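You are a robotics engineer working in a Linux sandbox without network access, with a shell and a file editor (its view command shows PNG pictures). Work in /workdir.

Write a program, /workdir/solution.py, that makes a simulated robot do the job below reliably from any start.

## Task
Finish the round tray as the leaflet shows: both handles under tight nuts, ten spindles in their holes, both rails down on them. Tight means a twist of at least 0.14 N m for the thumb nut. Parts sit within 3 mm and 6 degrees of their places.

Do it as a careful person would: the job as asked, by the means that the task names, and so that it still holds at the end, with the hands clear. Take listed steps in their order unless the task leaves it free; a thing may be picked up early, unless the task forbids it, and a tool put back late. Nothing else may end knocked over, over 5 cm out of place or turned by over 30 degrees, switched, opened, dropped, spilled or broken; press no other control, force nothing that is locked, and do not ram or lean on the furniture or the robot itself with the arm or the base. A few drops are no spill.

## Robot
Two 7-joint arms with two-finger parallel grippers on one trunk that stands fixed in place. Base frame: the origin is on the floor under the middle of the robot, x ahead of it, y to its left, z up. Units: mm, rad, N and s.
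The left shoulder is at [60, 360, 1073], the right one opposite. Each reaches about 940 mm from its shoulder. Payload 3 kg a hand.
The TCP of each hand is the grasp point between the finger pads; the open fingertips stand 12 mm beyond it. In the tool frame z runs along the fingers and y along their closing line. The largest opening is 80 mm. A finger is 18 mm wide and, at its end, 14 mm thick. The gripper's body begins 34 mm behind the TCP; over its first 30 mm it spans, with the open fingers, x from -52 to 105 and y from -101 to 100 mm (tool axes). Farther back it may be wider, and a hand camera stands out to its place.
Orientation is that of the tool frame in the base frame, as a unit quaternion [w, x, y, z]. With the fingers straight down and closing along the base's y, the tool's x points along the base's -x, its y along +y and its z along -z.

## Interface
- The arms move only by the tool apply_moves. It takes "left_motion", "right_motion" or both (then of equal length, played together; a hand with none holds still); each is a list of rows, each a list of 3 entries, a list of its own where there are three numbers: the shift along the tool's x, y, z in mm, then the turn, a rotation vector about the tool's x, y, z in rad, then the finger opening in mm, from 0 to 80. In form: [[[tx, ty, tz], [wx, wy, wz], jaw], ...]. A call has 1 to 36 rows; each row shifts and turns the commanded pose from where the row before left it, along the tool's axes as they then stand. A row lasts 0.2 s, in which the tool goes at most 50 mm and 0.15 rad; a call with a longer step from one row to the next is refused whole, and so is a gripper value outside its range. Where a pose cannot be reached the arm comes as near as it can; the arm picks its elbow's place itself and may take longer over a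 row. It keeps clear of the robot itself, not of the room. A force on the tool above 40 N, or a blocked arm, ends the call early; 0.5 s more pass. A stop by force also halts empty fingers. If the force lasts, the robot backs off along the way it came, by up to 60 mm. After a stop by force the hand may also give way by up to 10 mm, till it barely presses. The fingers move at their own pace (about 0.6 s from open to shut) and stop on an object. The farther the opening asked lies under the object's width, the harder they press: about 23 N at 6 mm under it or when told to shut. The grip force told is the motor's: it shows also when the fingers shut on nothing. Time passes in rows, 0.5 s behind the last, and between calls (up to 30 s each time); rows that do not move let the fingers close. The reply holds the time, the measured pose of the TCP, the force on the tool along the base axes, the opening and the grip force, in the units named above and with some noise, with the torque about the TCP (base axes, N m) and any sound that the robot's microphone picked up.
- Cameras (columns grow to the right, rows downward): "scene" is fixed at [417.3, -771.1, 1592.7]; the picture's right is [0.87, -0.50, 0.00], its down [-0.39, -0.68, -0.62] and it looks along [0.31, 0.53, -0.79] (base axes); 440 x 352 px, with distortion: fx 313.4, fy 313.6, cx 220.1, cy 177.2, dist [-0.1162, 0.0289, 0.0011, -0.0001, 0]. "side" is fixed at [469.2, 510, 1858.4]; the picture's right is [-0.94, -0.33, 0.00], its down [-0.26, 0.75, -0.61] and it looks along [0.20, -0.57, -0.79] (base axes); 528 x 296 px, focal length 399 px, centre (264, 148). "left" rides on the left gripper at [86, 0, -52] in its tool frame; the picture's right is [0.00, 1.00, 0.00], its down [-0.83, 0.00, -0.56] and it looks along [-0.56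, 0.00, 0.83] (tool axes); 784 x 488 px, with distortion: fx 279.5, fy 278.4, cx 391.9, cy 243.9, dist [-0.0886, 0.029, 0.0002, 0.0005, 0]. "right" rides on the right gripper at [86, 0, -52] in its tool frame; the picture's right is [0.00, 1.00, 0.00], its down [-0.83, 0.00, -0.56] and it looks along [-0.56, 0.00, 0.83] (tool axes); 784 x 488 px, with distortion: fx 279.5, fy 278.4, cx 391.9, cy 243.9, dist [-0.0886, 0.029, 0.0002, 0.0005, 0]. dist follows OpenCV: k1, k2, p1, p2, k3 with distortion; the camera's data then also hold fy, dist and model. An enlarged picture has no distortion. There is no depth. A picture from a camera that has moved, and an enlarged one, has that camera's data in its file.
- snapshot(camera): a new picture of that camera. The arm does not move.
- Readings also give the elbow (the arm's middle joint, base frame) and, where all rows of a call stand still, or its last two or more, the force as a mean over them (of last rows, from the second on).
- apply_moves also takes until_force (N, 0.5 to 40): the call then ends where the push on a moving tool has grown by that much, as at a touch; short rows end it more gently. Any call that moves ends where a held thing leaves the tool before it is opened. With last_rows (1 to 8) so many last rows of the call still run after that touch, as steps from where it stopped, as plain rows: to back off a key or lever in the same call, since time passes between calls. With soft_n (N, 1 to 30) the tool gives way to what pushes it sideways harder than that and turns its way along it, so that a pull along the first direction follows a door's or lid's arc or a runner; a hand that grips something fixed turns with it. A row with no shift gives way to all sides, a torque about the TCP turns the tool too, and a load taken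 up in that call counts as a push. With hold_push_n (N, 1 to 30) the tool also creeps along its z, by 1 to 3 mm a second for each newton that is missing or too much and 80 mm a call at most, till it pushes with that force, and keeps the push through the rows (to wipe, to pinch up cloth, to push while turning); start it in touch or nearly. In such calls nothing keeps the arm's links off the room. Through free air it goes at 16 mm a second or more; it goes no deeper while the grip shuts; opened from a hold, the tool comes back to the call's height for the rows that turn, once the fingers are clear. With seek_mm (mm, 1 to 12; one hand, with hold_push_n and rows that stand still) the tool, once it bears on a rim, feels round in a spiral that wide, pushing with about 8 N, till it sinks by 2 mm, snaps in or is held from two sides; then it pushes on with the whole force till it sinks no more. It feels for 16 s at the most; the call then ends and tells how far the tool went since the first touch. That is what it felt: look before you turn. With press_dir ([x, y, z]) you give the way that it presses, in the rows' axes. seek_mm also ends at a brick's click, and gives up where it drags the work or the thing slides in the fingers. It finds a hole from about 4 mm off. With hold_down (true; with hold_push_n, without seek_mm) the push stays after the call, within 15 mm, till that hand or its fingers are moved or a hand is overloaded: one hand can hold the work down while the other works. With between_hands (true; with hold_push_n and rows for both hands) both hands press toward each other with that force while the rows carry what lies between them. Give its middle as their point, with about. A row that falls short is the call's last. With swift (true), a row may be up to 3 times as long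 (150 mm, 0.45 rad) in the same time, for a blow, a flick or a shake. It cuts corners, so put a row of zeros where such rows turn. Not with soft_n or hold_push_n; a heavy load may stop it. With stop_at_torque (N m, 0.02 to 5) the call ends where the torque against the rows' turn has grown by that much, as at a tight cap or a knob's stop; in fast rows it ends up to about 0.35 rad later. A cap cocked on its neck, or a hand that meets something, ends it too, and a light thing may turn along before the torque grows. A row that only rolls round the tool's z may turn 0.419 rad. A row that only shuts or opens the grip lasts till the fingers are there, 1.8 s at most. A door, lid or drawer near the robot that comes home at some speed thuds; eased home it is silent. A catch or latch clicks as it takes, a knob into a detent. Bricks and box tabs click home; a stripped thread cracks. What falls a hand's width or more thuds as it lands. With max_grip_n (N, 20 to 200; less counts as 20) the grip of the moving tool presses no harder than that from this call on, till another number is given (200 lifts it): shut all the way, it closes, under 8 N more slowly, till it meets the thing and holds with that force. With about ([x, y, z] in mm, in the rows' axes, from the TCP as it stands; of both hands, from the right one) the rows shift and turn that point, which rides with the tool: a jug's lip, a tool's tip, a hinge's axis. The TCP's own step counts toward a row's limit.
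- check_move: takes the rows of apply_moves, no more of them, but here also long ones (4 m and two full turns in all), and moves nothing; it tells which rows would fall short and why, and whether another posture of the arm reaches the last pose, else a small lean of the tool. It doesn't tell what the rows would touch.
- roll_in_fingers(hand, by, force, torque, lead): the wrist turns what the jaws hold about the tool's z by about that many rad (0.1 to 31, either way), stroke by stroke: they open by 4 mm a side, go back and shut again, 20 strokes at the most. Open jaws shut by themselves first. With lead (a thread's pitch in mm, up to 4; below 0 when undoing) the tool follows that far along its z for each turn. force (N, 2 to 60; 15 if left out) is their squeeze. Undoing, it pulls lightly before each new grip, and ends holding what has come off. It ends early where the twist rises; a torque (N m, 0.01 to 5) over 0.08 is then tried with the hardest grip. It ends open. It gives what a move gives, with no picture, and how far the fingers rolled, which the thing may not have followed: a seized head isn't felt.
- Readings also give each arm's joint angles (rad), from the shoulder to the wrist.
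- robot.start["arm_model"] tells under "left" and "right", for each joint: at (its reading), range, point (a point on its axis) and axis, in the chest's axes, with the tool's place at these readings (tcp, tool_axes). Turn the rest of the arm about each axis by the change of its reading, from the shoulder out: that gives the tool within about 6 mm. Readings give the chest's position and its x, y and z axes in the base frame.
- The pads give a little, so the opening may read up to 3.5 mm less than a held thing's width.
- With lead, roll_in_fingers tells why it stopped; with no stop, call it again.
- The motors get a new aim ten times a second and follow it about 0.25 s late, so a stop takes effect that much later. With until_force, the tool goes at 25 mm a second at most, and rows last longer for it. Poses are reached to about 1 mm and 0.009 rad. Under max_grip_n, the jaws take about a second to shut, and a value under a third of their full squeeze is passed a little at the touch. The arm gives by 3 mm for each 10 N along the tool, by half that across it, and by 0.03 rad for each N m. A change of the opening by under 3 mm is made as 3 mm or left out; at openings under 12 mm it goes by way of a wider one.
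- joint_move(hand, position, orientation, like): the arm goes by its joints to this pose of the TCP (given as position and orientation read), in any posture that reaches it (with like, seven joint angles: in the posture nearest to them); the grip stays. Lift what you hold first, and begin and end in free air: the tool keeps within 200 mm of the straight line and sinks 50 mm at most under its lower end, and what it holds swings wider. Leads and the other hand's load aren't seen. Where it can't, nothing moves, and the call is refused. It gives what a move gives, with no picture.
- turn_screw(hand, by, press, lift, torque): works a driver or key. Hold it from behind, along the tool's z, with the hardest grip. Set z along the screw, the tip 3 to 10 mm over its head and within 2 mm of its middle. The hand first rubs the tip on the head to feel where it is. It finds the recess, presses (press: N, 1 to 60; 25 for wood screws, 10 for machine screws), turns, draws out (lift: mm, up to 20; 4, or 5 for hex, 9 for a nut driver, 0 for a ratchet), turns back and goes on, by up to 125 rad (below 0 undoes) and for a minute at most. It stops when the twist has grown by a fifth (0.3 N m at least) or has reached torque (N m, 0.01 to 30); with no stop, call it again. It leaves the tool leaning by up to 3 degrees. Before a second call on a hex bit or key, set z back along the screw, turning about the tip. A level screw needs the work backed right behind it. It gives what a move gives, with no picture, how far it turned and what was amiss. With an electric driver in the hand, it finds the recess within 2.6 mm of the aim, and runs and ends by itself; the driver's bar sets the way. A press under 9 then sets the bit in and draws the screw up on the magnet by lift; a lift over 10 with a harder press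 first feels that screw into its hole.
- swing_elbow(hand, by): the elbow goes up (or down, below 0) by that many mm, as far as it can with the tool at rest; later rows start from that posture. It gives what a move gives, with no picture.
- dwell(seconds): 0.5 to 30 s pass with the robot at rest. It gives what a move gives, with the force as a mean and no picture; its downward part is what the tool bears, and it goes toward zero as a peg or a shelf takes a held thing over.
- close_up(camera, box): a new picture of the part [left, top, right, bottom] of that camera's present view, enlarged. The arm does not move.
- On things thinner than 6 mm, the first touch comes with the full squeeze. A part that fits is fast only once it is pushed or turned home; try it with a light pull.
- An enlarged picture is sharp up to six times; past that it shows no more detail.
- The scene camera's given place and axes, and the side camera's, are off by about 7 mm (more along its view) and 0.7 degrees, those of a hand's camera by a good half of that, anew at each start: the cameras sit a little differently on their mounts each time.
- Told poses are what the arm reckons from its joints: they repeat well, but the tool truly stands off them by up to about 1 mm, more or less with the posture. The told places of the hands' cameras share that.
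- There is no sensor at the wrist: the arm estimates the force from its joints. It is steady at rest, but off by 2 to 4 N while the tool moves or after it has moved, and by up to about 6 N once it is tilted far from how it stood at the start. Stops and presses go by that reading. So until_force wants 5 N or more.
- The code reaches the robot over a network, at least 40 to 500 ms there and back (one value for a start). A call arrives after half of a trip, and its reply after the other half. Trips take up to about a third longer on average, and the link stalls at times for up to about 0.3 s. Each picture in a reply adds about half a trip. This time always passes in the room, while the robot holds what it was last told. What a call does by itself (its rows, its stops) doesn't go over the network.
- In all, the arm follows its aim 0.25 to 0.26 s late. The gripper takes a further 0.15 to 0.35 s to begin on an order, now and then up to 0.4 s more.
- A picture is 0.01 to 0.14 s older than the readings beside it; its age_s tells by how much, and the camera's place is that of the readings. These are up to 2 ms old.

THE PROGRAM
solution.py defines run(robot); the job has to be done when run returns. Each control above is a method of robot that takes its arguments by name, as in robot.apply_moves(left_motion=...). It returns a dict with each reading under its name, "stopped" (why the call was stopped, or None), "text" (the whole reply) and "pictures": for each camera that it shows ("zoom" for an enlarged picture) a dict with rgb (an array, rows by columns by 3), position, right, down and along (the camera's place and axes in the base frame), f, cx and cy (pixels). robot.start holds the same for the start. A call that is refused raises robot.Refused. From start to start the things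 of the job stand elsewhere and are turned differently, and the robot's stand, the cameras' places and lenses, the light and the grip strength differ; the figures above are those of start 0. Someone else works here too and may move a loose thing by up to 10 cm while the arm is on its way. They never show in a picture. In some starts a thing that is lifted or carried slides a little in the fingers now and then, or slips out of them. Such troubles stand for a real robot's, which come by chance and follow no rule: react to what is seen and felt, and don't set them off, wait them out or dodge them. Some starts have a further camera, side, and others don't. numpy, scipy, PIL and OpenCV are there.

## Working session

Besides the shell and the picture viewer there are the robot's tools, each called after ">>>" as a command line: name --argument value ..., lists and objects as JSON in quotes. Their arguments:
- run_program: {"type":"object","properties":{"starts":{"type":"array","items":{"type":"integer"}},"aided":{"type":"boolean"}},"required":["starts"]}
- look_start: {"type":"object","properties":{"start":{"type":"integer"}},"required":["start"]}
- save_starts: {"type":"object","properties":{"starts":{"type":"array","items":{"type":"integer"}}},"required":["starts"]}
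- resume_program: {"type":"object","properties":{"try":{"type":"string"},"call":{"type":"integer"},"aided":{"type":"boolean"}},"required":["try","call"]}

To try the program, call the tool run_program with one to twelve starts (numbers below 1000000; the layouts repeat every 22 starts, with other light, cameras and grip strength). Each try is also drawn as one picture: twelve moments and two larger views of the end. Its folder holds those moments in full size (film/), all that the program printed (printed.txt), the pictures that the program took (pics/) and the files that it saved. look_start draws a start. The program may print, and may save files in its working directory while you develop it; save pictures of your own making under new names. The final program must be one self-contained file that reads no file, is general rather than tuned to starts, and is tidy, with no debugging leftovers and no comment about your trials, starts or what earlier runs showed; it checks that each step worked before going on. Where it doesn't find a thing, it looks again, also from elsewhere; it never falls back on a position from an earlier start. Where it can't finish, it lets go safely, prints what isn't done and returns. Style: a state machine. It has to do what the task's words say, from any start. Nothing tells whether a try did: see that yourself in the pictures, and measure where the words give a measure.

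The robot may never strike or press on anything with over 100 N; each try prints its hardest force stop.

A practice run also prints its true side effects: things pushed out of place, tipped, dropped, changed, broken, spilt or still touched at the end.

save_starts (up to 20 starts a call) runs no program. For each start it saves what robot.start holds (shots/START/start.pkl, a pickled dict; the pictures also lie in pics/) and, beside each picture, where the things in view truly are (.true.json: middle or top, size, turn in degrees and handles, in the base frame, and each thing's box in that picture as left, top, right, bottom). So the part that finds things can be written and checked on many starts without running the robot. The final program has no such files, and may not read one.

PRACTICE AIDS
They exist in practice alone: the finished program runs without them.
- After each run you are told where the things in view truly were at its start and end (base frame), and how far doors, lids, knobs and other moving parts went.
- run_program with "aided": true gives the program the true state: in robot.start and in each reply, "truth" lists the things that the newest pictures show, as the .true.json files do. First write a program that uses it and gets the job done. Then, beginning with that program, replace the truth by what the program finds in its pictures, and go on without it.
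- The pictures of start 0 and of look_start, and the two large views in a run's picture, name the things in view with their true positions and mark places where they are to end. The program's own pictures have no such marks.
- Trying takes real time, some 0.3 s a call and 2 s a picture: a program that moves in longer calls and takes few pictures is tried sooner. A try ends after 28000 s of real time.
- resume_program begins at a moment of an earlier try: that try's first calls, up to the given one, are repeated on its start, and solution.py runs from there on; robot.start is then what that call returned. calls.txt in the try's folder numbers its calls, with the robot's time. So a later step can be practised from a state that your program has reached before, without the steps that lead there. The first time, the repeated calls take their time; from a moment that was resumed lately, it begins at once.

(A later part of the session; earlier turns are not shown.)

```bash
cd /workdir && cat dev/src/3_parts.py dev/src/4_arm.py
```

```text
# ---------------------------------------------------------------- the kit

DARK, PALE = (-0.33, -0.34, -0.33), (0.33, 0.34, 0.33)
TEAL, BRASS, PIN = (-1.0, 0.4, 0.0), (0.35, 0.0, -1.0), (0.6, 0.0, -1.0)

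# The tray's own frame lies in the middle of its top, with x toward the far row of holes.
TRAY_RADIUS, TRAY_HEIGHT, HOLE_RING = 160.0, 39.5, 143.0
ROW = np.radians([-40, -20, 0, 20, 40])
HOLES = [(side * HOLE_RING * np.cos(angle), side * HOLE_RING * np.sin(angle)) for side in (1, -1) for angle in ROW]
TRAY_HOLES = [(ring(4.25, 0, 24, hole), DARK) for hole in HOLES]
TRAY_EDGE = [(ring(TRAY_RADIUS, 0, 200), PALE)]


def turned(profile, tone):
    return [(np.vstack([ring(*lower), ring(*upper)]), tone) for lower, upper in zip(profile, profile[1:])]


def spindle_shape(lower_pin):
    """About its middle, along z."""
    half = [(8, 0), (7.7, 4.6), (5.0, 10.2), (8, 12), (8, 17)]
    pin = [(4, 17), (4, 26.4), (2.85, 28)]
    solids = turned(half, TEAL) + turned([(r, -z) for r, z in half], TEAL) + turned(pin, None)
    return Shape(solids + (turned([(r, -z) for r, z in pin], PIN) if lower_pin else []))


def handle_shape():
    """From the middle between its feet, along x."""
    solids = [(np.vstack([ring(10.9, z, 32, (side * x, 0)) for z in (0, 2.5) for x in (36, 59)]), DARK)
              for side in (1, -1)]
    path = [(34, 2.5, 0)] + [(15 + 19 * np.cos(a), 14.3 + 19 * np.sin(a), a) for a in np.linspace(0, np.pi / 2, 5)]
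    path += [(-x, z, np.pi - a) for x, z, a in path[::-1]]
    hoops = [carry(pose(turn([0, -a, 0]), (x, 0, z)), ring(5, 0, 16)) for x, z, a in path]
    solids += [(np.vstack(pair), DARK) for pair in zip(hoops, hoops[1:])]
    return Shape(solids, [(ring(3.75, 2.5, 24, (side * 58, 0)), PALE) for side in (1, -1)])


def rail_shape():
    """From under its middle hole, with x out of the bend."""
    def at(angle, radius=HOLE_RING):
        return radius * np.cos(angle) - HOLE_RING, radius * np.sin(angle)

    angles = np.radians(np.linspace(-42, 42, 17))
    cuts = [np.array([(*at(a, HOLE_RING + w), z) for w in (-9.9, 9.9) for z in (0.7, 13.3)]) for a in angles]
    solids = [(np.vstack(pair), DARK) for pair in zip(cuts, cuts[1:])]
    solids += [(np.vstack([ring(9.9, z, 32, at(a)) for z in (0.7, 13.3)]), DARK) for a in angles[[0, -1]]]
    return Shape(solids, [(ring(4.7, 13.5, 24, at(a)), DARK) for a in ROW])


def nut_shape():
    """From its underside, along z."""
    return Shape(turned([(7.3, 0), (7, 2), (7, 4.5), (10.2, 7.5), (10.2, 17.3), (7, 20), (1, 21)], BRASS))


def ramp(value, low, high):
    return np.clip((value - low) / (high - low), 0, 1)


def ratio(rgb, upper, lower):
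    return np.log((rgb[..., upper] + 8) / (rgb[..., lower] + 8))


def white(rgb):
    return rgb[..., 2] / 255


def dark(rgb):
    green = cv2.GaussianBlur(rgb[..., 1], (0, 0), 1) + 1
    return ramp(green / cv2.morphologyEx(green, cv2.MORPH_CLOSE, np.ones((61, 61))), 0.8, 0.45)


def teal(rgb):
    return ramp(ratio(rgb, 1, 0), 0.0, 0.25) * ramp(ratio(rgb, 2, 1), -0.4, -0.25)


def brass(rgb):
    yellow = cv2.GaussianBlur(np.minimum(ratio(rgb, 0, 2), ratio(rgb, 1, 2)), (0, 0), 1)
    yellower = ramp(cv2.morphologyEx(yellow, cv2.MORPH_TOPHAT, np.ones((61, 61))), 0.2, 0.5)
    return cv2.morphologyEx(yellower, cv2.MORPH_CLOSE, np.ones((9, 9)))


def every(degrees, span=360):
    return np.radians(np.arange(0, span, degrees))


@dataclass(eq=False)
class Kind:
    name: str
    shape: Shape            # as it shows where it rests
    held: Shape             # as it shows in the air
    tint: object            # tells for each pixel how like the part's colour it is
    sure: float             # the share of its outline that must be borne out
    rests: list             # how it can rest: a pose, the turns that differ, and the levels over the table
    apart: float            # the least distance between two of them
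    alike: list             # the turns that leave it the same
    grips: list             # where the tool may be, in its own axes, and how much that is disliked
    width: float            # the opening that is read when it is held
    jaw: float              # the opening with which it is approached and let go
    entry: float            # how far over its seat it first meets it
    wobble: tuple           # how far it is apt to lean in the fingers, along and about their closing line

    def stencils(self, rest, turns, level):
        """For each turn: its pose, the middles of its solids, and points close round its footprint."""
        clouds = [cloud for cloud, tone in self.shape.solids if tone is not None]
        within = np.array([cloud.mean(0) for cloud in clouds])
        footprint = np.full((300, 300), 255, np.uint8)
        for cloud in clouds:
            corners = (carry(rest, cloud)[:, :2] + 150).round().astype(np.int32)
            cv2.fillConvexPoly(footprint, cv2.convexHull(corners), 0)
        grown = (cv2.distanceTransform(footprint, cv2.DIST_L2, 5) < 6).astype(np.uint8)
        border = cv2.findContours(grown, cv2.RETR_EXTERNAL, cv2.CHAIN_APPROX_NONE)[0][0][:, 0] - 150.0
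        border = border[::max(len(border) // 20, 8)]
        middles = carry(rest, within)
        nearest = norm(border[:, None] - middles[None, :, :2], axis=2).argmin(1)
        around = carry(inv(rest), np.column_stack([border, middles[nearest, 2]]))
        return [(flat(0, 0, level, yaw) @ rest, within, around) for yaw in turns]


BOARD, HOLDER = 9.0, 21.0
LEVELS = (0.0, BOARD, HOLDER, TRAY_HEIGHT)
ROUND = [flat(0, 0, 0, yaw) for yaw in every(15)]

HANDLE = Kind(
    'handle', handle_shape(), handle_shape(), dark, sure=0.72, apart=25, width=9.4, jaw=26, entry=15,
    wobble=(0.04, 0.03), rests=[(flat(0, 0, 0), every(5, 180), LEVELS)],
    alike=[flat(0, 0, 0), flat(0, 0, 0, np.pi)], grips=[(tool_at((0, 0, 26.5), 0), 0)])
NUT = Kind(
    'nut', nut_shape(), nut_shape(), brass, sure=0.65, apart=18, width=19.3, jaw=31, entry=4.8,
    wobble=(0.005, 0.015), rests=[(flat(0, 0, 0), [0], LEVELS)],
    alike=ROUND, grips=[(tool_at((0, 0, 17), 0), 0)])
SPINDLE = Kind(
    'spindle', spindle_shape(False), spindle_shape(True), teal, sure=0.75, apart=15, width=15.1, jaw=28, entry=11,
    wobble=(0.005, 0.06), rests=[(flat(0, 0, 17), [0], [HOLDER])],
    alike=ROUND, grips=[(tool_at((0, 0, 12), 0), 0)])
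RAIL = Kind(
    'rail', rail_shape(), rail_shape(), dark, sure=0.76, apart=22, width=20.2, jaw=32, entry=11,
    wobble=(0.007, 0.03), rests=[(flat(0, 0, 0), every(4), LEVELS)],
    alike=[flat(0, 0, 0)],
    grips=[(tool_at((HOLE_RING * (np.cos(a) - 1), HOLE_RING * np.sin(a), 15.5), a + np.pi / 2), 2 * abs(a))
           for a in np.radians([0, -10, 10, -20, 20])])
KINDS = (HANDLE, NUT, SPINDLE, RAIL)

NUT_SET_ON, NUT_DOWN, PITCH, NUT_TWIST = 10.0, 4.0, 1.0, 0.145


@dataclass(eq=False)
class Part:
    kind: Kind
    pose: np.ndarray

    @property
    def at(self):
        return self.pose[:3, 3]


@dataclass(eq=False)
class Seat:
    name: str
    kind: Kind
    place: np.ndarray       # in the tray's frame
    filled: bool = False
    done: bool = False
    tries: int = 0
    bias: float = None      # by how much the camera overrates the height of its nut


def leaflet():
    """The seats in the order in which the leaflet fills them."""
    sides = (('left', 122), ('right', -122))
    seats = [Seat(f'{side} handle', HANDLE, flat(0, y, 0)) for side, y in sides]
    seats += [Seat(f'{row} {side} nut', NUT, flat(x, y, NUT_SET_ON))
              for row, x in (('near', -58), ('far', 58)) for side, y in sides]
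    for row, holes, yaw in (('far', HOLES[:5], 0), ('near', HOLES[5:], np.pi)):
        seats += [Seat(f'{row} spindle {k + 1}', SPINDLE, flat(*hole, 17)) for k, hole in enumerate(holes)]
        seats.append(Seat(f'{row} rail', RAIL, flat(*holes[2], 34, yaw)))
    return seats


# ---------------------------------------------------------------- the arm

class Arm:
    """One arm. It keeps track of the commanded pose and turns goals into rows."""

    def __init__(self, robot, side):
        self.robot, self.side, self.jaw = robot, side, 80.0
        self.read(robot.start)

    def read(self, reply, aim=None):
        w, x, y, z = reply[self.side + '_orientation']
        self.tool = pose(Rotation.from_quat([x, y, z, w]).as_matrix(), reply[self.side + '_position'])
        self.width = reply[self.side + '_width']
        self.stopped = reply['stopped']
        self.astray = aim is not None and (bool(self.stopped) or norm(offset(aim, self.tool)[:3]) > 4)
        self.aim = self.tool if aim is None or self.astray else aim @ nudge(0.4 * offset(aim, self.tool))

    def play(self, steps, jaws, **guard):
        """Plays steps (shift and turn) with their openings, one a row. Tells whether the arm got to the end."""
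        for first in range(0, len(steps), 36):
            rows, aim = [], self.aim
            for step, jaw in zip(steps[first:first + 36], jaws[first:]):
                rows.append([step[:3].tolist(), step[3:].tolist(), float(jaw)])
                aim = aim @ nudge(step)
            self.jaw = rows[-1][2]
            self.read(self.robot.apply_moves(**{self.side + '_motion': rows}, **guard), aim)
            if self.astray:
                return False
        return True

    def move(self, *goals, step=30.0, jaw=None, rest=0, **guard):
        """Goes to the goals one after the other, along straight lines, and then rests for so many rows."""
        steps, aim = [], self.aim
        for goal in goals:
            start, end = (np.hstack([frame[:3, 3], *yaw_and_lean(frame)]) for frame in (aim, goal))
            way = end - start
            count = int(np.ceil(max(norm(way[:3]) / step, (abs(way[3]) + norm(way[4:])) / 0.13, 1)))
            for at in np.linspace(start, end, count + 1)[1:]:
                exact = offset(aim, tool_at(at[:3], at[3], at[4:]))
                steps.append(np.concatenate([exact[:3].round(1), exact[3:].round(3)]))
                aim = aim @ nudge(steps[-1])
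        steps += [np.zeros(6)] * rest
        return self.play(steps, [self.jaw if jaw is None else jaw] * len(steps), **guard)

    def set_jaw(self, jaw, **guard):
        return self.move(jaw=jaw, rest=2, **guard)


# ---------------------------------------------------------------- choosing how to hold

FINGERTIPS = 13.0


def hand_boxes(jaw):
    """The hand in the tool's axes, as the low and the high corners of boxes."""
    half = jaw / 2
    finger = [((-9.5, half, -11), (9.5, half + 14.5, FINGERTIPS)), ((-11, half + 5, -18), (11, half + 22, -11)),
              ((-12, half + 5, -34), (12, half + 26, -18))]
    other = [((x0, -y1, z0), (x1, -y0, z1)) for (x0, y0, z0), (x1, y1, z1) in finger]
    body, back = ((-20, -105, -112), (20, 105, -34)), ((-52, -18, -100), (-20, 18, -45))
    camera, wrist = ((20, -15, -100), (105, 15, -49)), ((-48, -90, -260), (48, 90, -105))
    return np.array([*finger, *other, body, back, camera, wrist], float)


def lowest(tool, jaw):
    """The height of the hand's lowest point."""
    return tool[2, 3] + (hand_boxes(jaw) * tool[2, :3]).min(1).sum(1).min()


def stretch(tool):
    """How far the arm is stretched, from the shoulder to the wrist."""
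    way = tool[:3, 3] - 207 * tool[:3, 2] - SHOULDER
    along = way @ tool[:3, 2]
    return np.hypot(along, norm(way - along * tool[:3, 2]) - 88)


def strain(tool):
    """How awkward a pose is for the arm: endless where it is out of reach."""
    length = stretch(tool)
    if length > 706 or tool[2, 2] > -0.3:
        return np.inf
    yaw, lean = yaw_and_lean(tool)
    roll = yaw - bearing(tool[:3, 3])
    if not -1.9 < roll < 3.55:
        return np.inf
    return 4 * norm(lean) + 0.05 * abs(roll - 1.5) + 0.06 * max(length - 694, 0)


def crowding(tool, jaw, obstacles, target):
    """How close the hand comes to the obstacles on its way down, and how much they hide the target."""
    boxes = hand_boxes(jaw)
    points = carry(inv(tool), np.vstack([obstacles[obstacles[:, 2] > tool[2, 3] - 70 + rise] - rise * UP
                                         for rise in (0, 15, 30, 50)]))[:, None]
    gap = norm(np.maximum(np.maximum(boxes[:, 0] - points, points - boxes[:, 1]), 0), axis=2).min(initial=50)
    if gap < 2.5:
        return np.inf
    sight = carry(raised(tool, 20), CAMERA[:3, 3]) - target
    along = (obstacles - target) @ sight / norm(sight)
    beside = norm(np.cross(obstacles - target, sight / norm(sight)), axis=1)[along > 12].min(initial=50)
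    return 0.025 * max(11 - gap, 0) ** 2 + 0.1 * max(12 - beside, 0)


def best_turn(kind, where, grip, obstacles, floor=-np.inf, push=0.0):
    """Of the turns that leave the part the same, the one that suits a grip best, after its cost."""
    near = obstacles[norm(obstacles - where[:3, 3], axis=1) < 220]
    tools = [(where @ alike @ grip, alike) for alike in kind.alike]
    options = [(strain(flat(push, 0, 0) @ tool), tool, alike)
               for tool, alike in tools if lowest(tool, kind.jaw) > floor + 1.5]
    best = np.inf, None
    for cost, tool, alike in sorted(options, key=lambda option: option[0]):
        if cost < best[0]:
            cost += crowding(tool, kind.jaw, near, carry(tool, (0, 0, 10)))
            best = (cost, alike) if cost < best[0] else best
    return best


def plan_grasp(part, seat, obstacles, push):
    """The best grip for taking a part, pushing it so far ahead, and setting it down where a seat's pose is given.

    Returns the part's pose and the seat's turn as that grip counts them, and the grip; None if there is none."""
    kind, best = part.kind, (np.inf, None)
    floor = np.vstack(kind.shape.clouds(part.pose))[:, 2].min()
    pitches = sorted(np.arange(-11, 12) * 0.06, key=abs)
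    for pitch, (plain, dislike), flip in product(pitches, kind.grips, (0, np.pi)):
        if 4 * abs(pitch) + dislike > best[0] or (flip and len(kind.alike) > 1):
            continue
        grip = plain @ flat(0, 0, 0, flip) @ nudge([0, 0, 0, 0, pitch, 0])
        taking, alike = best_turn(kind, part.pose, grip, obstacles, floor, push)
        if taking + dislike < best[0]:
            setting, twist = (0, None) if seat is None else best_turn(kind, seat, grip, obstacles)
            if taking + setting + dislike < best[0]:
                best = taking + setting + dislike, (part.pose @ alike, twist, grip)
    return best[1]
```

```bash
cd /workdir && cat dev/src/5_job.py; cat dev/debug.py; cat dev/build.py
```

```text
# ---------------------------------------------------------------- the job

class State(Enum):
    PARK_LEFT = auto()
    FIND_TRAY = auto()
    CALIBRATE = auto()
    CHOOSE = auto()
    SEARCH = auto()
    SLIDE_TRAY = auto()
    PICK = auto()
    SLIDE_HOLDER = auto()
    LIFT = auto()
    PLACE = auto()
    CHECK = auto()
    RUN_DOWN = auto()
    TIGHTEN = auto()
    INSPECT = auto()
    LEAVE = auto()


LOOKOUTS = [(620, -300), (560, 0), (560, -600), (420, -300)]
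STATIONS = [(-70, 280), (-20, -300), (0, 0), (0, 150), (0, -150), (-60, -500), (-140, 400)]
MOST_TRIES, MOST_STEPS = 6, 500
STROKE = 0.72
FALL = PITCH * STROKE / np.pi


class Job:
    """Each state is a method that does one step, checks it, and returns the next state."""

    def __init__(self, robot):
        self.robot, self.arm = robot, Arm(robot, 'right')
        self.mount = np.zeros(6)
        self.tray = self.home = None
        self.seats, self.loose = leaflet(), []
        self.seat = self.part = self.grip = self.twist = self.hold = None
        self.leads, self.searches = [], 0
        self.tray_slid, self.holder_slid = np.zeros(3), np.zeros(3)
        self.shift = self.anchor = None
        self.slides = self.inspections = 0

    def run(self):
        state, steps = State.PARK_LEFT, 0
        try:
            while state is not State.LEAVE and steps < MOST_STEPS:
                state, steps = getattr(self, state.name.lower())(), steps + 1
        except self.robot.Refused as refusal:
            print(f'The robot refused a call: {refusal}')
        self.leave()

    # ---- what is known

    @property
    def table(self):
        return self.tray[2, 3] - TRAY_HEIGHT

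    def seated(self, but=None):
        return [Part(seat.kind, self.tray @ seat.place) for seat in self.seats if seat.filled and seat is not but]

    def loose_of(self, kind):
        return [part for part in self.loose if part.kind is kind]

    def racked(self):
        """The spindles that stand in their holder."""
        return [part for part in self.loose_of(SPINDLE) if abs(part.pose[2, 2]) > 0.97 and part.at[2] < self.tray[2, 3] + 8]

    def missing(self, kind):
        return sum(seat.kind is kind and not seat.filled for seat in self.seats) - len(self.loose_of(kind))

    def tray_shape(self, rims, kinds):
        """The tray with all that is seated on it, of which only the given kinds count as its outline."""
        return Shape([(carry(seat.place, cloud), tone if seat.kind in kinds else None)
                      for seat in self.seats if seat.filled for cloud, tone in seat.kind.shape.solids], rims)

    def others(self, where):
        """The solids of the parts round the one at this pose."""
        return [cloud for part in self.loose + self.seated() if 8 < norm(part.at - where[:3, 3]) < 260
                for cloud in part.kind.shape.clouds(part.pose)]

    def hiders(self, where):
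        """What may hide a part at this pose."""
        board = carry(self.tray, np.vstack([ring(TRAY_RADIUS, z, 64) for z in (0, -12)]))
        return self.others(where) + ([board] if norm((where - self.tray)[:2, 3]) > TRAY_RADIUS else [])

    def obstacles(self, but):
        """Points on the tray's top, on the plate in which the spindles stand, and on all parts but one."""
        clouds = [carry(self.tray, ring(radius, 0, int(radius * 0.8))) for radius in np.arange(8, TRAY_RADIUS + 1, 8)]
        if len(self.racked()) > 2:
            middle, size, degrees = cv2.minAreaRect(np.float32([part.at[:2] for part in self.racked()]))
            plate = block(*(np.linspace(-1, 1, 40) * (length / 2 + 28) for length in size), [HOLDER])
            clouds.append(carry(flat(*middle, self.table, np.radians(degrees)), plate))
        for part in self.loose + self.seated():
            clouds += part.kind.shape.clouds(part.pose) if norm(part.at - but.at) > 8 else []
        points = np.vstack(clouds)
        return points[np.unique((points / 2.5).round(), axis=0, return_index=True)[1]]

    # ---- looking

    def look(self):
        return View(self.robot.snapshot(camera='right')['pictures']['right'], self.mount, self.arm.width)

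    def look_closer(self, view, point, half):
        """An enlarged picture of so many mm round a point, from where the view was taken."""
        size = np.array(view.rgb.shape[1::-1])
        reach = np.clip(half * view.focal[0] / view.depth(point), 42, size[1] / 2 - 1) * size / size[1]
        middle = np.clip(view.project(point), reach, size - reach)
        box = [int(edge) for edge in (*(middle - reach), *(middle + reach))]
        return View(self.robot.close_up(camera='right', box=box)['pictures']['zoom'], self.mount, self.arm.width)

    def look_round(self, point):
        """Four views from over a point, or from as near to it as the arm reaches."""
        way = point[:2] - SHOULDER[:2]
        spot = [*(SHOULDER[:2] + way * np.clip(norm(way), 480, 770) / norm(way)), self.tray[2, 3] + 190]
        yaws = bearing(spot) + np.pi / 2 * np.arange(-1, 3)
        views = []
        for yaw in yaws if yaw_and_lean(self.arm.aim)[0] < yaws.mean() else yaws[::-1]:
            self.travel(tool_at(spot, yaw), jaw=80 if self.hold is None else None)
            views.append(self.look())
        return views

    def in_hand(self, view):
        return [] if self.hold is None else self.part.kind.held.clouds(view.tool @ self.hold)

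    def seek_tray(self, views, middle, levels):
        """The tray's pose, roughly, from its white disc and the dark of its holes and of what is seated on it."""
        marks = [(*hole, 0) for hole in HOLES] + [cloud.mean(0) for cloud, _ in self.tray_shape([], ()).solids]
        stencils = [(flat(0, 0, z), ring(155, 0, 48), ring(167, 0, 48)) for z in levels]
        for disc, _ in Cuts(views, white, middle, 420, 4).matches(stencils, 0.12, 100):
            turns = [disc @ flat(0, 0, 0, yaw) for yaw in every(1, 180) - np.pi / 2]
            places = np.array([carry(frame, marks) for frame in turns])
            spots = [cv2.GaussianBlur(dark(view.rgb).astype(np.float32), (0, 0), 4) for view in views]
            darkness = sum(sample(image, view.project(places)).sum(1) for image, view in zip(spots, views))
            return turns[darkness.argmax()]
        return None

    def follow_tray(self, views, reach=3.0):
        """Fits the tray where it was last seen. Tells whether it is still there."""
        hiders = self.in_hand(views[0]) + [cloud for part in self.loose for cloud in part.kind.shape.clouds(part.pose)]
        guess = flat(*self.tray[:2, 3], self.home[2, 3], heading(self.tray))
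        found, whole = fit(views, self.tray_shape(TRAY_HOLES + TRAY_EDGE, [SPINDLE]), guess,
                           (reach, reach, 1.2, 0, 0, reach / 150), reach, hiders)
        _, marks = fit(views, self.tray_shape(TRAY_HOLES, [SPINDLE]), found, np.zeros(6), 1.0, hiders)
        there = whole > 0.7 and marks > 0.55
        if there:
            self.tray = found
        return there

    def refind_tray(self):
        for aside in ((0, 0, 0), (-90, 0, 0), (0, 120, 0), (0, -120, 0)):
            views, last = self.look_round(self.tray[:3, 3] + aside), self.tray
            rough = self.seek_tray(views, last[:3, 3], [last[2, 3]])
            if rough is not None:
                self.tray = rough
                if self.follow_tray(views, 7.0) and self.follow_tray(views):
                    return True
                self.tray = last
        return False

    def refit(self, views, kind, guess, spread=(3, 3, 0.7, 0, 0, 0.05), doubt=1.0):
        """The best fit of a part near a guess, after its share."""
        hiders, best = self.hiders(guess), (0.0, guess)
        for reach in (4.0, 2.0, 7.0):
            found, share = fit(views, kind.shape, guess, spread, reach, hiders)
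            best = (share, found) if share > best[0] else best
            if not kind.sure - doubt < best[0] < kind.sure + 0.12:
                break
        return best

    def follow_part(self, views, part):
        share, found = self.refit(views, part.kind, part.pose)
        if share > part.kind.sure - 0.1:
            part.pose = found
        return share > part.kind.sure - 0.1

    def follow_hold(self, views, shape):
        """Fits the held part, which may have slid or pivoted between the fingers."""
        tool, kind = views[0].tool, self.part.kind
        guess, hiders = tool @ self.hold, self.others(tool @ self.hold)
        about = flat(*tool[:3, 3], yaw_and_lean(tool)[0])
        roll, pitch = kind.wobble
        starts = [(0, tilt, (1, 0.6, 0.3, roll, pitch, 0.008), 2.5) for tilt in (0, 0.13, -0.13, 0.26, -0.26)]
        starts += [(drop, 0, (3, 1, 3, 2 * roll, 0.12, 0.02), 3.5) for drop in (0, 3, 6, 10, 14, 18)]
        best, share = guess, 0.0
        for drop, tilt, spread, reach in starts:
            start = about @ nudge([0, 0, -drop, 0, tilt, 0]) @ inv(about) @ guess
            found, other = fit(views, shape, start, spread, reach, hiders, about)
            if other > share + 0.05:
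                best, share = found, other
            if share > kind.sure + 0.14:
                break
        if share > kind.sure - 0.15:
            self.hold = inv(tool) @ best
        return share > kind.sure - 0.15

    def look_at_hold(self):
        views = [self.look()]
        if self.part.kind in (NUT, SPINDLE):
            views.append(self.look_closer(views[0], carry(views[0].tool, (0, 0, 12)), 30))
        return views

    def sits(self, views, seat):
        """Whether the views show a part in the seat."""
        goal = self.tray @ seat.place
        share, found = self.refit(views, seat.kind, goal, (1, 1, 2, 0.04, 0.04, 0.01))
        miss = offset(goal, found)
        return bool(share > seat.kind.sure - 0.15 and norm(miss[:3]) < 2.4 and norm(miss[3:5]) < 0.09)

    def find(self, views, kind, middle):
        """Looks for missing parts of a kind that rest on something level."""
        cuts = Cuts(views, kind.tint, middle, 300, 2.5)
        for rest, turns, levels in kind.rests:
            if self.missing(kind) <= 0:
                return
            matches = [match for level in levels
                       for match in cuts.matches(kind.stencils(rest, turns, self.table + level), 0.48, kind.apart)]
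            for guess, _ in sorted(matches, key=lambda match: -match[1])[:40]:
                known = [part.at for part in self.loose + self.seated() if part.kind is kind]
                if self.missing(kind) > 0 and all(norm((at - guess[:3, 3])[:2]) > kind.apart for at in known):
                    share, found = self.refit(views, kind, guess, doubt=0.2)
                    if share > kind.sure and all(norm((at - found[:3, 3])[:2]) > kind.apart / 2 for at in known):
                        self.loose.append(Part(kind, found))

    def find_cocked(self, views, seat):
        """Looks for a part that hangs askew on its seat."""
        kind, goal = seat.kind, self.tray @ seat.place
        corners = np.vstack(kind.shape.clouds(goal))
        foot = flat(*goal[:2, 3], corners[:, 2].min())
        tilt = min(10 / norm(corners[:, :2] - goal[:2, 3], axis=1).max(), 0.3)
        tilts = [(0, 0, 0), *ring(tilt, 0, 8)]
        guesses = [foot @ pose(turn(way), (0, 0, kind.entry * lift)) @ inv(foot) @ goal
                   for way in tilts for lift in (0.2, 0.7)]
        fits = [fit(views, kind.shape, guess, (2, 2, 3, tilt / 2, tilt / 2, 0.02), 4.0, self.hiders(goal))
                for guess in guesses]
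        found, share = max(fits, key=lambda result: result[1])
        if share > kind.sure:
            self.loose.append(Part(kind, found))

    # ---- moving

    def cruising(self, tool):
        """The pose, raised till the hand and what it holds pass over everything on the table."""
        bottom = min(lowest(tool, self.arm.jaw), tool[2, 3] - 45)
        return raised(tool, max(self.tray[2, 3] + 62 - bottom, 0))

    def travel(self, goal, jaw=None):
        """Goes up, then over the goal, and stays at cruising height."""
        over = self.cruising(self.arm.aim)
        if over[2, 3] > self.arm.aim[2, 3] + 3 and not self.arm.move(over, step=18):
            return False
        return self.arm.move(self.cruising(goal), jaw=jaw, rest=3)

    def lower(self, goal, step=5.0, rest=2):
        return self.arm.move(goal, step=step, rest=rest, until_force=10)

    def holding(self):
        return abs(self.arm.width - self.part.kind.width) < 3.0

    def take_hold(self):
        """Looks twice on the way down to the chosen part, and shuts the fingers on it. Tells whether they hold it."""
        part, arm = self.part, self.arm
        if not self.travel(part.pose @ self.grip, jaw=part.kind.jaw):
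            return False
        views = [self.look()]
        if not self.follow_part(views, part) or not self.lower(raised(part.pose @ self.grip, 30)):
            return False
        views.append(self.look())
        if not self.follow_part(views[1:], part):
            return False
        goal = part.pose @ self.grip
        if not (self.lower(raised(goal, 20), rest=0) and self.lower(goal, step=4)):
            return False
        arm.set_jaw(0)
        if not self.holding():
            arm.set_jaw(part.kind.jaw)
            return False
        self.hold = nudge(offset(arm.tool, goal) * (1, 0, 1, 0, 1, 0)) @ inv(self.grip)
        return True

    def let_go(self):
        self.arm.move(self.arm.tool, rest=1)
        self.arm.set_jaw(max(self.part.kind.jaw, self.arm.width + 8))
        self.hold = None

    def lose(self, where):
        """Gives up the chosen part and has it looked for again."""
        if self.hold is not None:
            self.let_go()
        self.loose = [part for part in self.loose if part is not self.part]
        self.leads.append(where)
        return State.SEARCH

    def draw(self, slack):
        """Draws what is held along the table, and backs off to take the load off it. Returns the way gone."""
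        start = self.arm.tool[:3, 3]
        self.arm.move(flat(*self.shift) @ self.arm.aim, step=3, rest=2, until_force=22)
        self.arm.move(flat(*-slack * self.shift / norm(self.shift)) @ self.arm.tool, rest=1)
        return (self.arm.tool[:3, 3] - start) * (1, 1, 0)

    def choose_grasp(self, part, seat=None):
        goal = None if seat is None else self.tray @ seat.place
        plan = plan_grasp(part, goal, self.obstacles(part), 0 if self.shift is None else max(self.shift[0], 0))
        if plan is not None:
            self.part, (part.pose, self.twist, self.grip) = part, plan
        return plan is not None

    # ---- the states

    def park_left(self):
        left = Arm(self.robot, 'left')
        left.move(pose(left.tool[:3, :3], SHOULDER * (1, -1, 1) + (340, 60, -20)))
        return State.FIND_TRAY

    def find_tray(self):
        height = SHOULDER[2] - 20
        for x, y in LOOKOUTS:
            views = []
            for aside in (-130, 130):
                self.arm.move(tool_at((x, y + aside, height), 0), rest=2)
< truncated lines 319-410 >
...8 or not all(seat.done for seat in self.seats[:4]):
            return None
        if all(seat.done for seat in self.seats if seat.place[0, 3] > 0):
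            return -self.tray_slid if norm(self.tray_slid) > 20 else None
        excess = max(norm((carry(self.tray, (*hole, 0)) - SHOULDER)[:2]) for hole in HOLES) - 780
        return np.array([-excess - 16, 0, 0]) if excess > 0 else None

    def slide_tray(self):
        """Draws the tray by the handle whose pull turns it the straighter."""
        self.slides += 1
        handles = [part for part in self.seated() if part.kind is HANDLE]
        turning = np.sign(self.shift[0]) * (heading(self.tray) - heading(self.home) + 0.01)
        handles.sort(key=lambda part: -turning * part.at[1])
        before = self.tray[:3, 3]
        held = any(self.choose_grasp(handle) for handle in handles) and self.take_hold()
        if held:
            self.tray = flat(*self.draw(1)) @ self.tray
            self.let_go()
            self.arm.move(raised(self.arm.aim, 30), step=8)
        if not self.refind_tray():
            return State.LEAVE
        if held:
            self.tray_slid += (self.tray[:3, 3] - before) * (1, 1, 0)
        return State.CHOOSE

    def pick(self):
        self.seat.tries += 1
        if self.seat.kind is NUT:
            self.seat.place[2, 3], self.seat.bias = NUT_SET_ON, None
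        if not self.take_hold():
            return self.lose(self.part.at)
        return State.LIFT if self.shift is None else State.SLIDE_HOLDER

    def slide_holder(self):
        """Draws the holder by the spindle in hand, which is then lifted out of it."""
        way = self.draw(3.5)
        self.holder_slid, self.anchor = self.holder_slid + way, self.anchor + way
        for part in self.racked():
            part.pose = flat(*way) @ part.pose
        if len(self.racked()) > 1:
            self.leads.append(self.anchor + (35, 0, 0))
        return State.LIFT

    def lift(self):
        self.loose.remove(self.part)
        if not (self.arm.move(raised(self.arm.aim, 15), step=3) and self.holding()):
            return self.lose(self.part.at)
        return State.PLACE

    def seat_pose(self, height=0.0):
        """Where the tool is when the held part stands so high over its seat."""
        return raised(self.tray @ self.seat.place @ self.twist @ inv(self.hold), height)

    def place(self):
        """Brings the held part over its seat, sets it in and lets go."""
        for _ in range(4):
            if not (self.travel(self.seat_pose()) and self.holding()):
                break
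            views = self.look_at_hold()
            self.follow_hold(views, self.part.kind.held)
            if not self.follow_tray(views[:1], 4.0):
                if not self.refind_tray():
                    return State.LEAVE
            elif self.insert():
                self.let_go()
                return State.CHECK
            if not self.holding():
                break
        return State.LEAVE if self.holding() else self.lose(self.arm.tool[:3, 3])

    def insert(self):
        """Aims anew and lowers the part, a little aside if it has caught before. Tells whether it is down.

        It must be felt to bear on its seat: a spindle that falls the last millimetre may bounce out."""
        arm, kind = self.arm, self.seat.kind
        for aside in ((0, 0), (0, 0), (1.2, 0), (-1.2, 0), (0, 1), (0, -1)):
            if not (self.lower(self.seat_pose(kind.entry + 12), rest=3) and self.holding()):
                return False
            views = self.look_at_hold()
            if not (self.follow_hold(views, kind.held) and self.follow_tray(views[:1], 2.0)):
                return False
            beside = flat(*carry(flat(0, 0, 0, yaw_and_lean(arm.aim)[0]), (*aside, 0)))
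            if (self.lower(beside @ self.seat_pose(kind.entry + 3), step=4)
                    and arm.move(beside @ self.seat_pose(2), step=1.2, until_force=7)):
                arm.move(raised(arm.aim, -7), step=0.4, until_force=5)
            touching = bool(arm.stopped)
            if not (self.holding() and self.follow_hold(self.look_at_hold(), kind.shape)):
                return False
            left = (arm.tool - self.seat_pose())[2, 3]
            if left < 2.2 and touching:
                return True
            arm.move(raised(arm.tool, kind.entry + 3 - left), step=2)
            if kind is NUT and abs(left - kind.entry) < 3:
                # How high it has caught tells better than its size how far it is from the camera.
                sight = self.hold[:3, 3] - CAMERA[:3, 3]
                self.hold = flat(*sight * (left - kind.entry) / sight[2]) @ self.hold
        return False

    def check(self):
        seat = self.seat
        self.arm.move(raised(self.arm.aim, 20), step=5)
        self.arm.move(raised(self.arm.aim, 25), step=15, rest=3)
        seat.filled = True
        views = [self.look()]
        if not (self.follow_tray(views) and self.sits(views, seat)):
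            seat.filled = self.refind_tray() and self.sits(self.look_round(self.tray[:3, 3]), seat)
        if not seat.filled:
            return self.lose(self.tray[:3, 3])
        seat.done, seat.tries, self.searches = seat.kind is not NUT, 0, 0
        return State.CHOOSE

    def over_nut(self, height, roll):
        return tool_at(carry(self.tray, (*self.seat.place[:2, 3], height)), heading(self.tray) + roll)

    def measure_nut(self):
        """Looks at the nut from over it, and notes how high it stands. Tells whether it was seen."""
        seat, arm = self.seat, self.arm
        over = self.over_nut(62, STROKE)
        if norm((arm.tool - over)[:2, 3]) > 10:
            self.travel(over, jaw=NUT.jaw)
        elif arm.tool[2, 3] < over[2, 3] - 20:
            arm.move(raised(arm.aim, 22), step=8)
        if not arm.move(over, step=10, jaw=NUT.jaw, rest=3, until_force=10):
            return False
        views = [self.look()]
        if not self.follow_tray(views):
            return False
        views.append(self.look_closer(views[0], carry(self.tray @ seat.place, (0, 0, 10)), 25))
        share, found = self.refit(views, NUT, self.tray @ seat.place, (0.3, 0.3, 4, 0, 0, 0))
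        if share < NUT.sure - 0.13:
            return False
        height = found[2, 3] - self.tray[2, 3]
        seat.bias = height - NUT_SET_ON if seat.bias is None else seat.bias
        seat.place[2, 3] = height - seat.bias
        return True

    def straddle_nut(self):
        """Sets the open fingers round the nut, at the start of a stroke. Tells whether the tray is as expected."""
        goal = self.over_nut(max(self.seat.place[2, 3] + 17, 21), STROKE)
        return self.arm.move(goal, step=5, jaw=27, rest=2, until_force=10) and self.follow_tray([self.look()])

    def run_down(self):
        """Spins the nut till it is nearly home, in strokes short enough to miss the handle's bow."""
        seat = self.seat
        seat.tries += 1
        if not self.measure_nut():
            if not self.refind_tray():
                return State.LEAVE
            seat.filled = self.sits(self.look_round(self.tray[:3, 3]), seat)
            return State.CHOOSE
        strokes = int((seat.place[2, 3] - NUT_DOWN - 0.45) / FALL)
        if strokes < 3:
            return State.TIGHTEN
        roll = np.array([0, 0, 0, 0, 0, STROKE / 2])
        stroke, jaws = [0 * roll, *[roll] * 4, 0 * roll, *[-roll] * 4], [0] * 5 + [27] * 5
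        for count in map(len, np.array_split(range(strokes), -(-strokes // 3))):
            if not (self.straddle_nut() and self.arm.play(stroke * count, jaws * count)):
                break
            seat.place[2, 3] -= count * FALL
        return State.CHOOSE

    def tighten(self):
        """Turns the nut home till its twist is felt, and then on with a firm grip."""
        seat, arm = self.seat, self.arm
        for _ in range(7):
            if not self.straddle_nut():
                return State.CHOOSE
            arm.read(self.robot.roll_in_fingers(hand='right', by=2 * STROKE, lead=PITCH, torque=NUT_TWIST))
            arm.jaw, seat.place[2, 3] = NUT.jaw, max(seat.place[2, 3] - FALL, NUT_DOWN)
            if 'torque' in (arm.stopped or ''):
                break
        wrung = self.wring() and self.wring()
        seat.done = wrung and self.measure_nut() and bool(seat.place[2, 3] < NUT_DOWN + 0.8)
        return State.CHOOSE

    def wring(self):
        """Turns the nut in short steps till the fingers slide over it or the tray begins to turn along."""
        arm = self.arm
        held = self.straddle_nut() and arm.set_jaw(0, max_grip_n=30) and abs(arm.width - NUT.width) < 2
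        before = heading(self.tray)
        for _ in range(4 if held else 0):
            if not (arm.play([np.array([0, 0, 0, 0, 0, 0.22])], [0]) and self.follow_tray([self.look()], 4.0)
                    and abs(heading(self.tray) - before) < 0.04):
                break
        arm.set_jaw(NUT.jaw, max_grip_n=200)
        return bool(held)

    def inspect(self):
        """Looks at the finished tray from all sides, and takes up again whatever is not in its seat."""
        self.inspections += 1
        views = self.look_round(self.tray[:3, 3])
        if not self.follow_tray(views) and self.refind_tray():
            views = self.look_round(self.tray[:3, 3])
        empty = [seat for seat in self.seats if not self.sits(views, seat)]
        for seat in empty:
            seat.filled = seat.done = False
        self.leads.append(self.tray[:3, 3])
        return State.CHOOSE if empty and self.inspections < 3 else State.LEAVE

    def leave(self):
        """Sets down what is still held, takes the hand clear and tells what is left to do."""
        if self.hold is not None:
            self.travel(self.part.pose @ inv(self.hold))
            self.arm.move(self.part.pose @ inv(self.hold), step=3, until_force=7)
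            self.let_go()
        if self.tray is not None:
            self.travel(tool_at(SHOULDER + (440, 0, -50), 0))
        undone = [seat.name for seat in self.seats if not seat.done]
        print('Not done: ' + ', '.join(undone) + '.' if undone else 'The tray is finished.')


def run(robot):
    Job(robot).run()


# ======== dev only
import pickle, time, traceback, sys
np.set_printoptions(precision=2, suppress=True, linewidth=250)
_log = open('debug.txt', 'w'); _n = dict(calls=0, clock=0, pics=0, truth=None, t0=time.process_time())
def say(*a): print(*a, file=_log, flush=True)
def six(T): o = offset(np.eye(4), T); return np.r_[o[:3], np.degrees(o[3:])]
class Spy:
    def __init__(s, r): s._r = r; s.start = r.start; s.Refused = r.Refused
    def __getattr__(s, name):
        f = getattr(s._r, name)
        def call(**kw):
            rep = f(**kw); _n['calls'] += 1
            if 'clock' in rep: _n['clock'] = rep['clock']
            if rep.get('truth'): _n['truth'] = rep['truth']
            if name in ('snapshot', 'close_up'): say(f"  #{_n['calls']} {name}")
            elif 'right_position' in rep:
                w, x, y, z = rep['right_orientation']; T = pose(Rotation.from_quat([x, y, z, w]).as_matrix(), rep['right_position']); yaw, lean = yaw_and_lean(T)
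                extra = [l for l in rep['text'].split('\n') if l and not l.startswith(('left_', 'right_', 'chest', 'clock', 'right joints', 'left joints', 'stopped in'))]
                say(f"  #{_n['calls']} t{rep['clock']:.0f} {name[:5]} n{len(kw.get('right_motion', []))}", T[:3, 3].round(1), 'y%.2f' % yaw, lean, 'f', np.array(rep['right_ft_force']), 'w', rep['right_width'], ('g%.0f' % rep['right_grip_force']) if rep['right_grip_force'] > 5 else '', ('STOP ' + rep['stopped'][:150]) if rep['stopped'] else '', extra or '')
            return rep
        return call
_fit = fit
def fit(views, shape, guess, spread, reach=3.0, hiders=(), about=None, play=None):
    T, sh = _fit(views, shape, guess, spread, reach, hiders, about, play)
    name = next((k.name + ('-held' if about is not None else '') for k in KINDS if shape is k.shape or shape is k.held), 'tray')
    if name == 'tray' and not np.any(spread): say(f'       marks {sh:.2f}')
    elif sys._getframe(2).f_code.co_name != 'find':
        say(f'     fit {name} v{len(views)} r{reach} {sh:.2f}', T[:3, 3].round(1), 'd', np.r_[(T - guess)[:3, 3], np.degrees(Rotation.from_matrix(T[:3, :3] @ guess[:3, :3].T).as_rotvec())].round(1))
    return T, sh
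def _pack(job):
    def enc(v):
        if isinstance(v, Part): return ('P', v.kind.name, v.pose, job.loose.index(v) if v in job.loose else -1)
        if isinstance(v, Seat): return ('S', job.seats.index(v))
        return v
    d = {k: enc(v) for k, v in vars(job).items() if k not in ('robot', 'arm', 'seats', 'loose')}
    return d, [{k: v for k, v in vars(s).items() if k != 'kind'} for s in job.seats], [{**vars(p), 'kind': p.kind.name} for p in job.loose], job.arm.jaw
def _unpack(job, packed):
    d, seats, loose, jaw = packed; K = {k.name: k for k in KINDS}
    for s, v in zip(job.seats, seats): vars(s).update(v)
    job.loose = [Part(**{**p, 'kind': K[p['kind']]}) for p in loose]; job.arm.jaw = jaw
    for k, v in d.items():
        if isinstance(v, tuple) and v and isinstance(v[0], str): v = job.seats[v[1]] if v[0] == 'S' else job.loose[v[3]] if v[3] >= 0 else Part(K[v[1]], v[2])
        setattr(job, k, v)
RESUME = None
STOP_AFTER = None
def HOOK(job, state): return state
def run(robot):
    job = Job(Spy(robot)); state = State.PARK_LEFT; states = {}
    if RESUME:
        name, packed, _n['calls'] = pickle.loads(RESUME); _unpack(job, packed); state = State[name]
    try:
        while state is not None:
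            state = HOOK(job, state)
            if state is None: break
            states[_n['calls']] = (state.name, pickle.loads(pickle.dumps(_pack(job))), _n['calls']); pickle.dump(states, open('states.pkl', 'wb'))
            say(f"== {state.name} call {_n['calls']} t{_n['clock']:.0f} cpu{time.process_time() - _n['t0']:.0f}", job.seat.name if job.seat else '', f'try{job.seat.tries}' if job.seat else '')
            new = getattr(job, state.name.lower())()
            if state is State.LEAVE: break
            if state is State.SEARCH: say('   loose', ' '.join(f"{p.kind.name[0]}({p.at[0]:.0f},{p.at[1]:.0f},{p.at[2]:.0f}{'' if p.pose[2,2]>.9 else ' lying'})" for p in job.loose))
            state = new
    except Exception:
        say(traceback.format_exc()); print(traceback.format_exc()[-600:])
"""python3 dev/build.py final | dev [run_folder call] [extra.py]"""
import sys,glob,pickle
src=''.join(open(f).read() for f in sorted(glob.glob('/workdir/dev/src/*.py')))
if sys.argv[1]=='dev':
    src+=open('/workdir/dev/debug.py').read(); a=sys.argv[2:]
    if a and not a[0].endswith('.py'):
        st=pickle.load(open(f'/workdir/runs/{a[0]}/states.pkl','rb'))[int(a[1])]; src+='RESUME = %r\n'%pickle.dumps(st); a=a[2:]; print('resume in',st[0])
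    if a: src+=open(a[0]).read()
open('/workdir/solution.py','w').write(src); compile(src,'solution.py','exec')
```

```bash
cd /workdir && sed -n 312,415p dev/src/5_job.py; python3 dev/build.py dev; tail -3 solution.py
```

```text
    def find_tray(self):
        height = SHOULDER[2] - 20
        for x, y in LOOKOUTS:
            views = []
            for aside in (-130, 130):
                self.arm.move(tool_at((x, y + aside, height), 0), rest=2)
                views.append(self.look())
            self.tray = self.seek_tray(views, (x + 130, y), height - np.arange(150, 420, 8))
            if self.tray is not None:
                return State.CALIBRATE
        return State.LEAVE

    def calibrate(self):
        """Finds how the camera sits on the hand, from upright and leaning views of the tray."""
        views = self.look_round(self.tray[:3, 3])
        for spot, lean in (((-40, -40, 140), (0, -0.35)), ((-20, 0, 140), (0.4, 0)), ((-40, 40, 140), (0, 0.35))):
            self.arm.move(tool_at(self.tray[:3, 3] + spot, np.pi, lean), rest=3)
            views.append(self.look())
        rough = self.seek_tray(views[:4], self.tray[:3, 3], self.tray[2, 3] + np.arange(-24, 25, 4))
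        found, share = self.tray if rough is None else rough, 0.0
        for reach in (12, 6, 2):
            found, share = fit(views, Shape(rims=TRAY_HOLES + TRAY_EDGE), found, (6, 6, 6, 0, 0, 0.04), reach,
                               play=(4, 4, 4, 0.01, 0.01, 0.01))
        if share < 0.8:
            self.searches += 1
            return State.FIND_TRAY if self.searches < MOST_TRIES else State.LEAVE
        self.mount, self.tray, self.home, self.searches = views[0].mount, found, found, 0
        self.leads = [self.home[:3, 3] + (*station, 0) for station in STATIONS[:2]]
        return State.SEARCH

    def search(self):
        """Looks round each lead, and finds the parts there anew."""
        while self.leads:
            views = self.look_round(self.leads.pop(0))
            middle = views[0].tool[:3, 3]
            aside = norm((middle - self.tray[:3, 3])[:2])
            if aside < 400 and not self.follow_tray(views) and not self.refind_tray():
                return State.LEAVE
            self.loose = [part for part in self.loose if norm((part.at - middle)[:2]) > 240]
            if aside < 200 and self.seat is not None and not self.seat.filled and self.missing(self.seat.kind) > 0:
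                self.find_cocked(views, self.seat)
            for kind in KINDS:
                self.find(views, kind, middle)
        return State.CHOOSE

    def choose(self):
        """Decides on the next step."""
        seat = self.seat = next((seat for seat in self.seats if not seat.done), None)
        if self.leads:
            return State.SEARCH
        self.shift = self.tray_shift()
        if self.shift is not None:
            return State.SLIDE_TRAY
        if seat is None:
            return State.INSPECT
        if seat.tries >= MOST_TRIES:
            return State.LEAVE
        if seat.filled:
            return State.RUN_DOWN
        for part, self.shift in self.candidates(seat):
            if self.choose_grasp(part, seat):
                return State.PICK
        if self.searches >= len(STATIONS):
            return State.LEAVE
        self.leads.append(self.home[:3, 3] + (*STATIONS[self.searches], 0))
        self.searches += 1
        return State.SEARCH

    def candidates(self, seat):
        """The parts that might fill a seat, best first, each with the way that its holder is to be drawn.

        A part that blocks the seat comes first. The holder is drawn within reach by the first of its spindles and
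        pushed back by the last, both near its middle."""
        racked = self.racked() if seat.kind is SPINDLE else []
        parts = [part for part in self.loose_of(seat.kind) if part not in racked]
        blocking = [part for part in parts if norm((part.pose - self.tray @ seat.place)[:2, 3]) < 20]
        parts = blocking or sorted(parts, key=lambda part: norm((part.at - SHOULDER)[:2]))
        if blocking or not racked:
            return [(part, None) for part in parts]
        if self.anchor is None:
            self.anchor = np.mean([part.at for part in racked], axis=0) - (35, 0, 0)
        racked.sort(key=lambda part: norm(part.at - self.anchor))
        shift = self.holder_shift(racked)
        farthest = sorted(racked[1:], key=lambda part: -norm((part.at - SHOULDER)[:2]))
        drawing = [] if shift is None else [(part, shift) for part in racked]
        return drawing + [(part, None) for part in parts + farthest + racked[:1]]

    def holder_shift(self, racked):
        spare = min(SHOULDER[0] + np.sqrt(max(845 ** 2 - (part.at[1] - SHOULDER[1]) ** 2, 0)) - part.at[0]
                    for part in racked)
        if len(racked) == 1 and self.holder_slid[0] < -20:
            return np.array([min(-self.holder_slid[0], spare), -self.holder_slid[1], 0]) if spare > 5 else None
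        way = min(12 - spare, self.anchor[0] - SHOULDER[0] - 560)
        return np.array([-way, 0, 0]) if spare < -8 and way > 12 else None

    def tray_shift(self):
        """The far seats are out of reach till the tray is drawn nearer; afterwards it goes back."""
        if self.slides >= 8 or not all(seat.done for seat in self.seats[:4]):
            return None
        if all(seat.done for seat in self.seats if seat.place[0, 3] > 0):
            return -self.tray_slid if norm(self.tray_slid) > 20 else None
        excess = max(norm((carry(self.tray, (*hole, 0)) - SHOULDER)[:2]) for hole in HOLES) - 780
        return np.array([-excess - 16, 0, 0]) if excess > 0 else None
            state = new
    except Exception:
        say(traceback.format_exc()); print(traceback.format_exc()[-600:])
```

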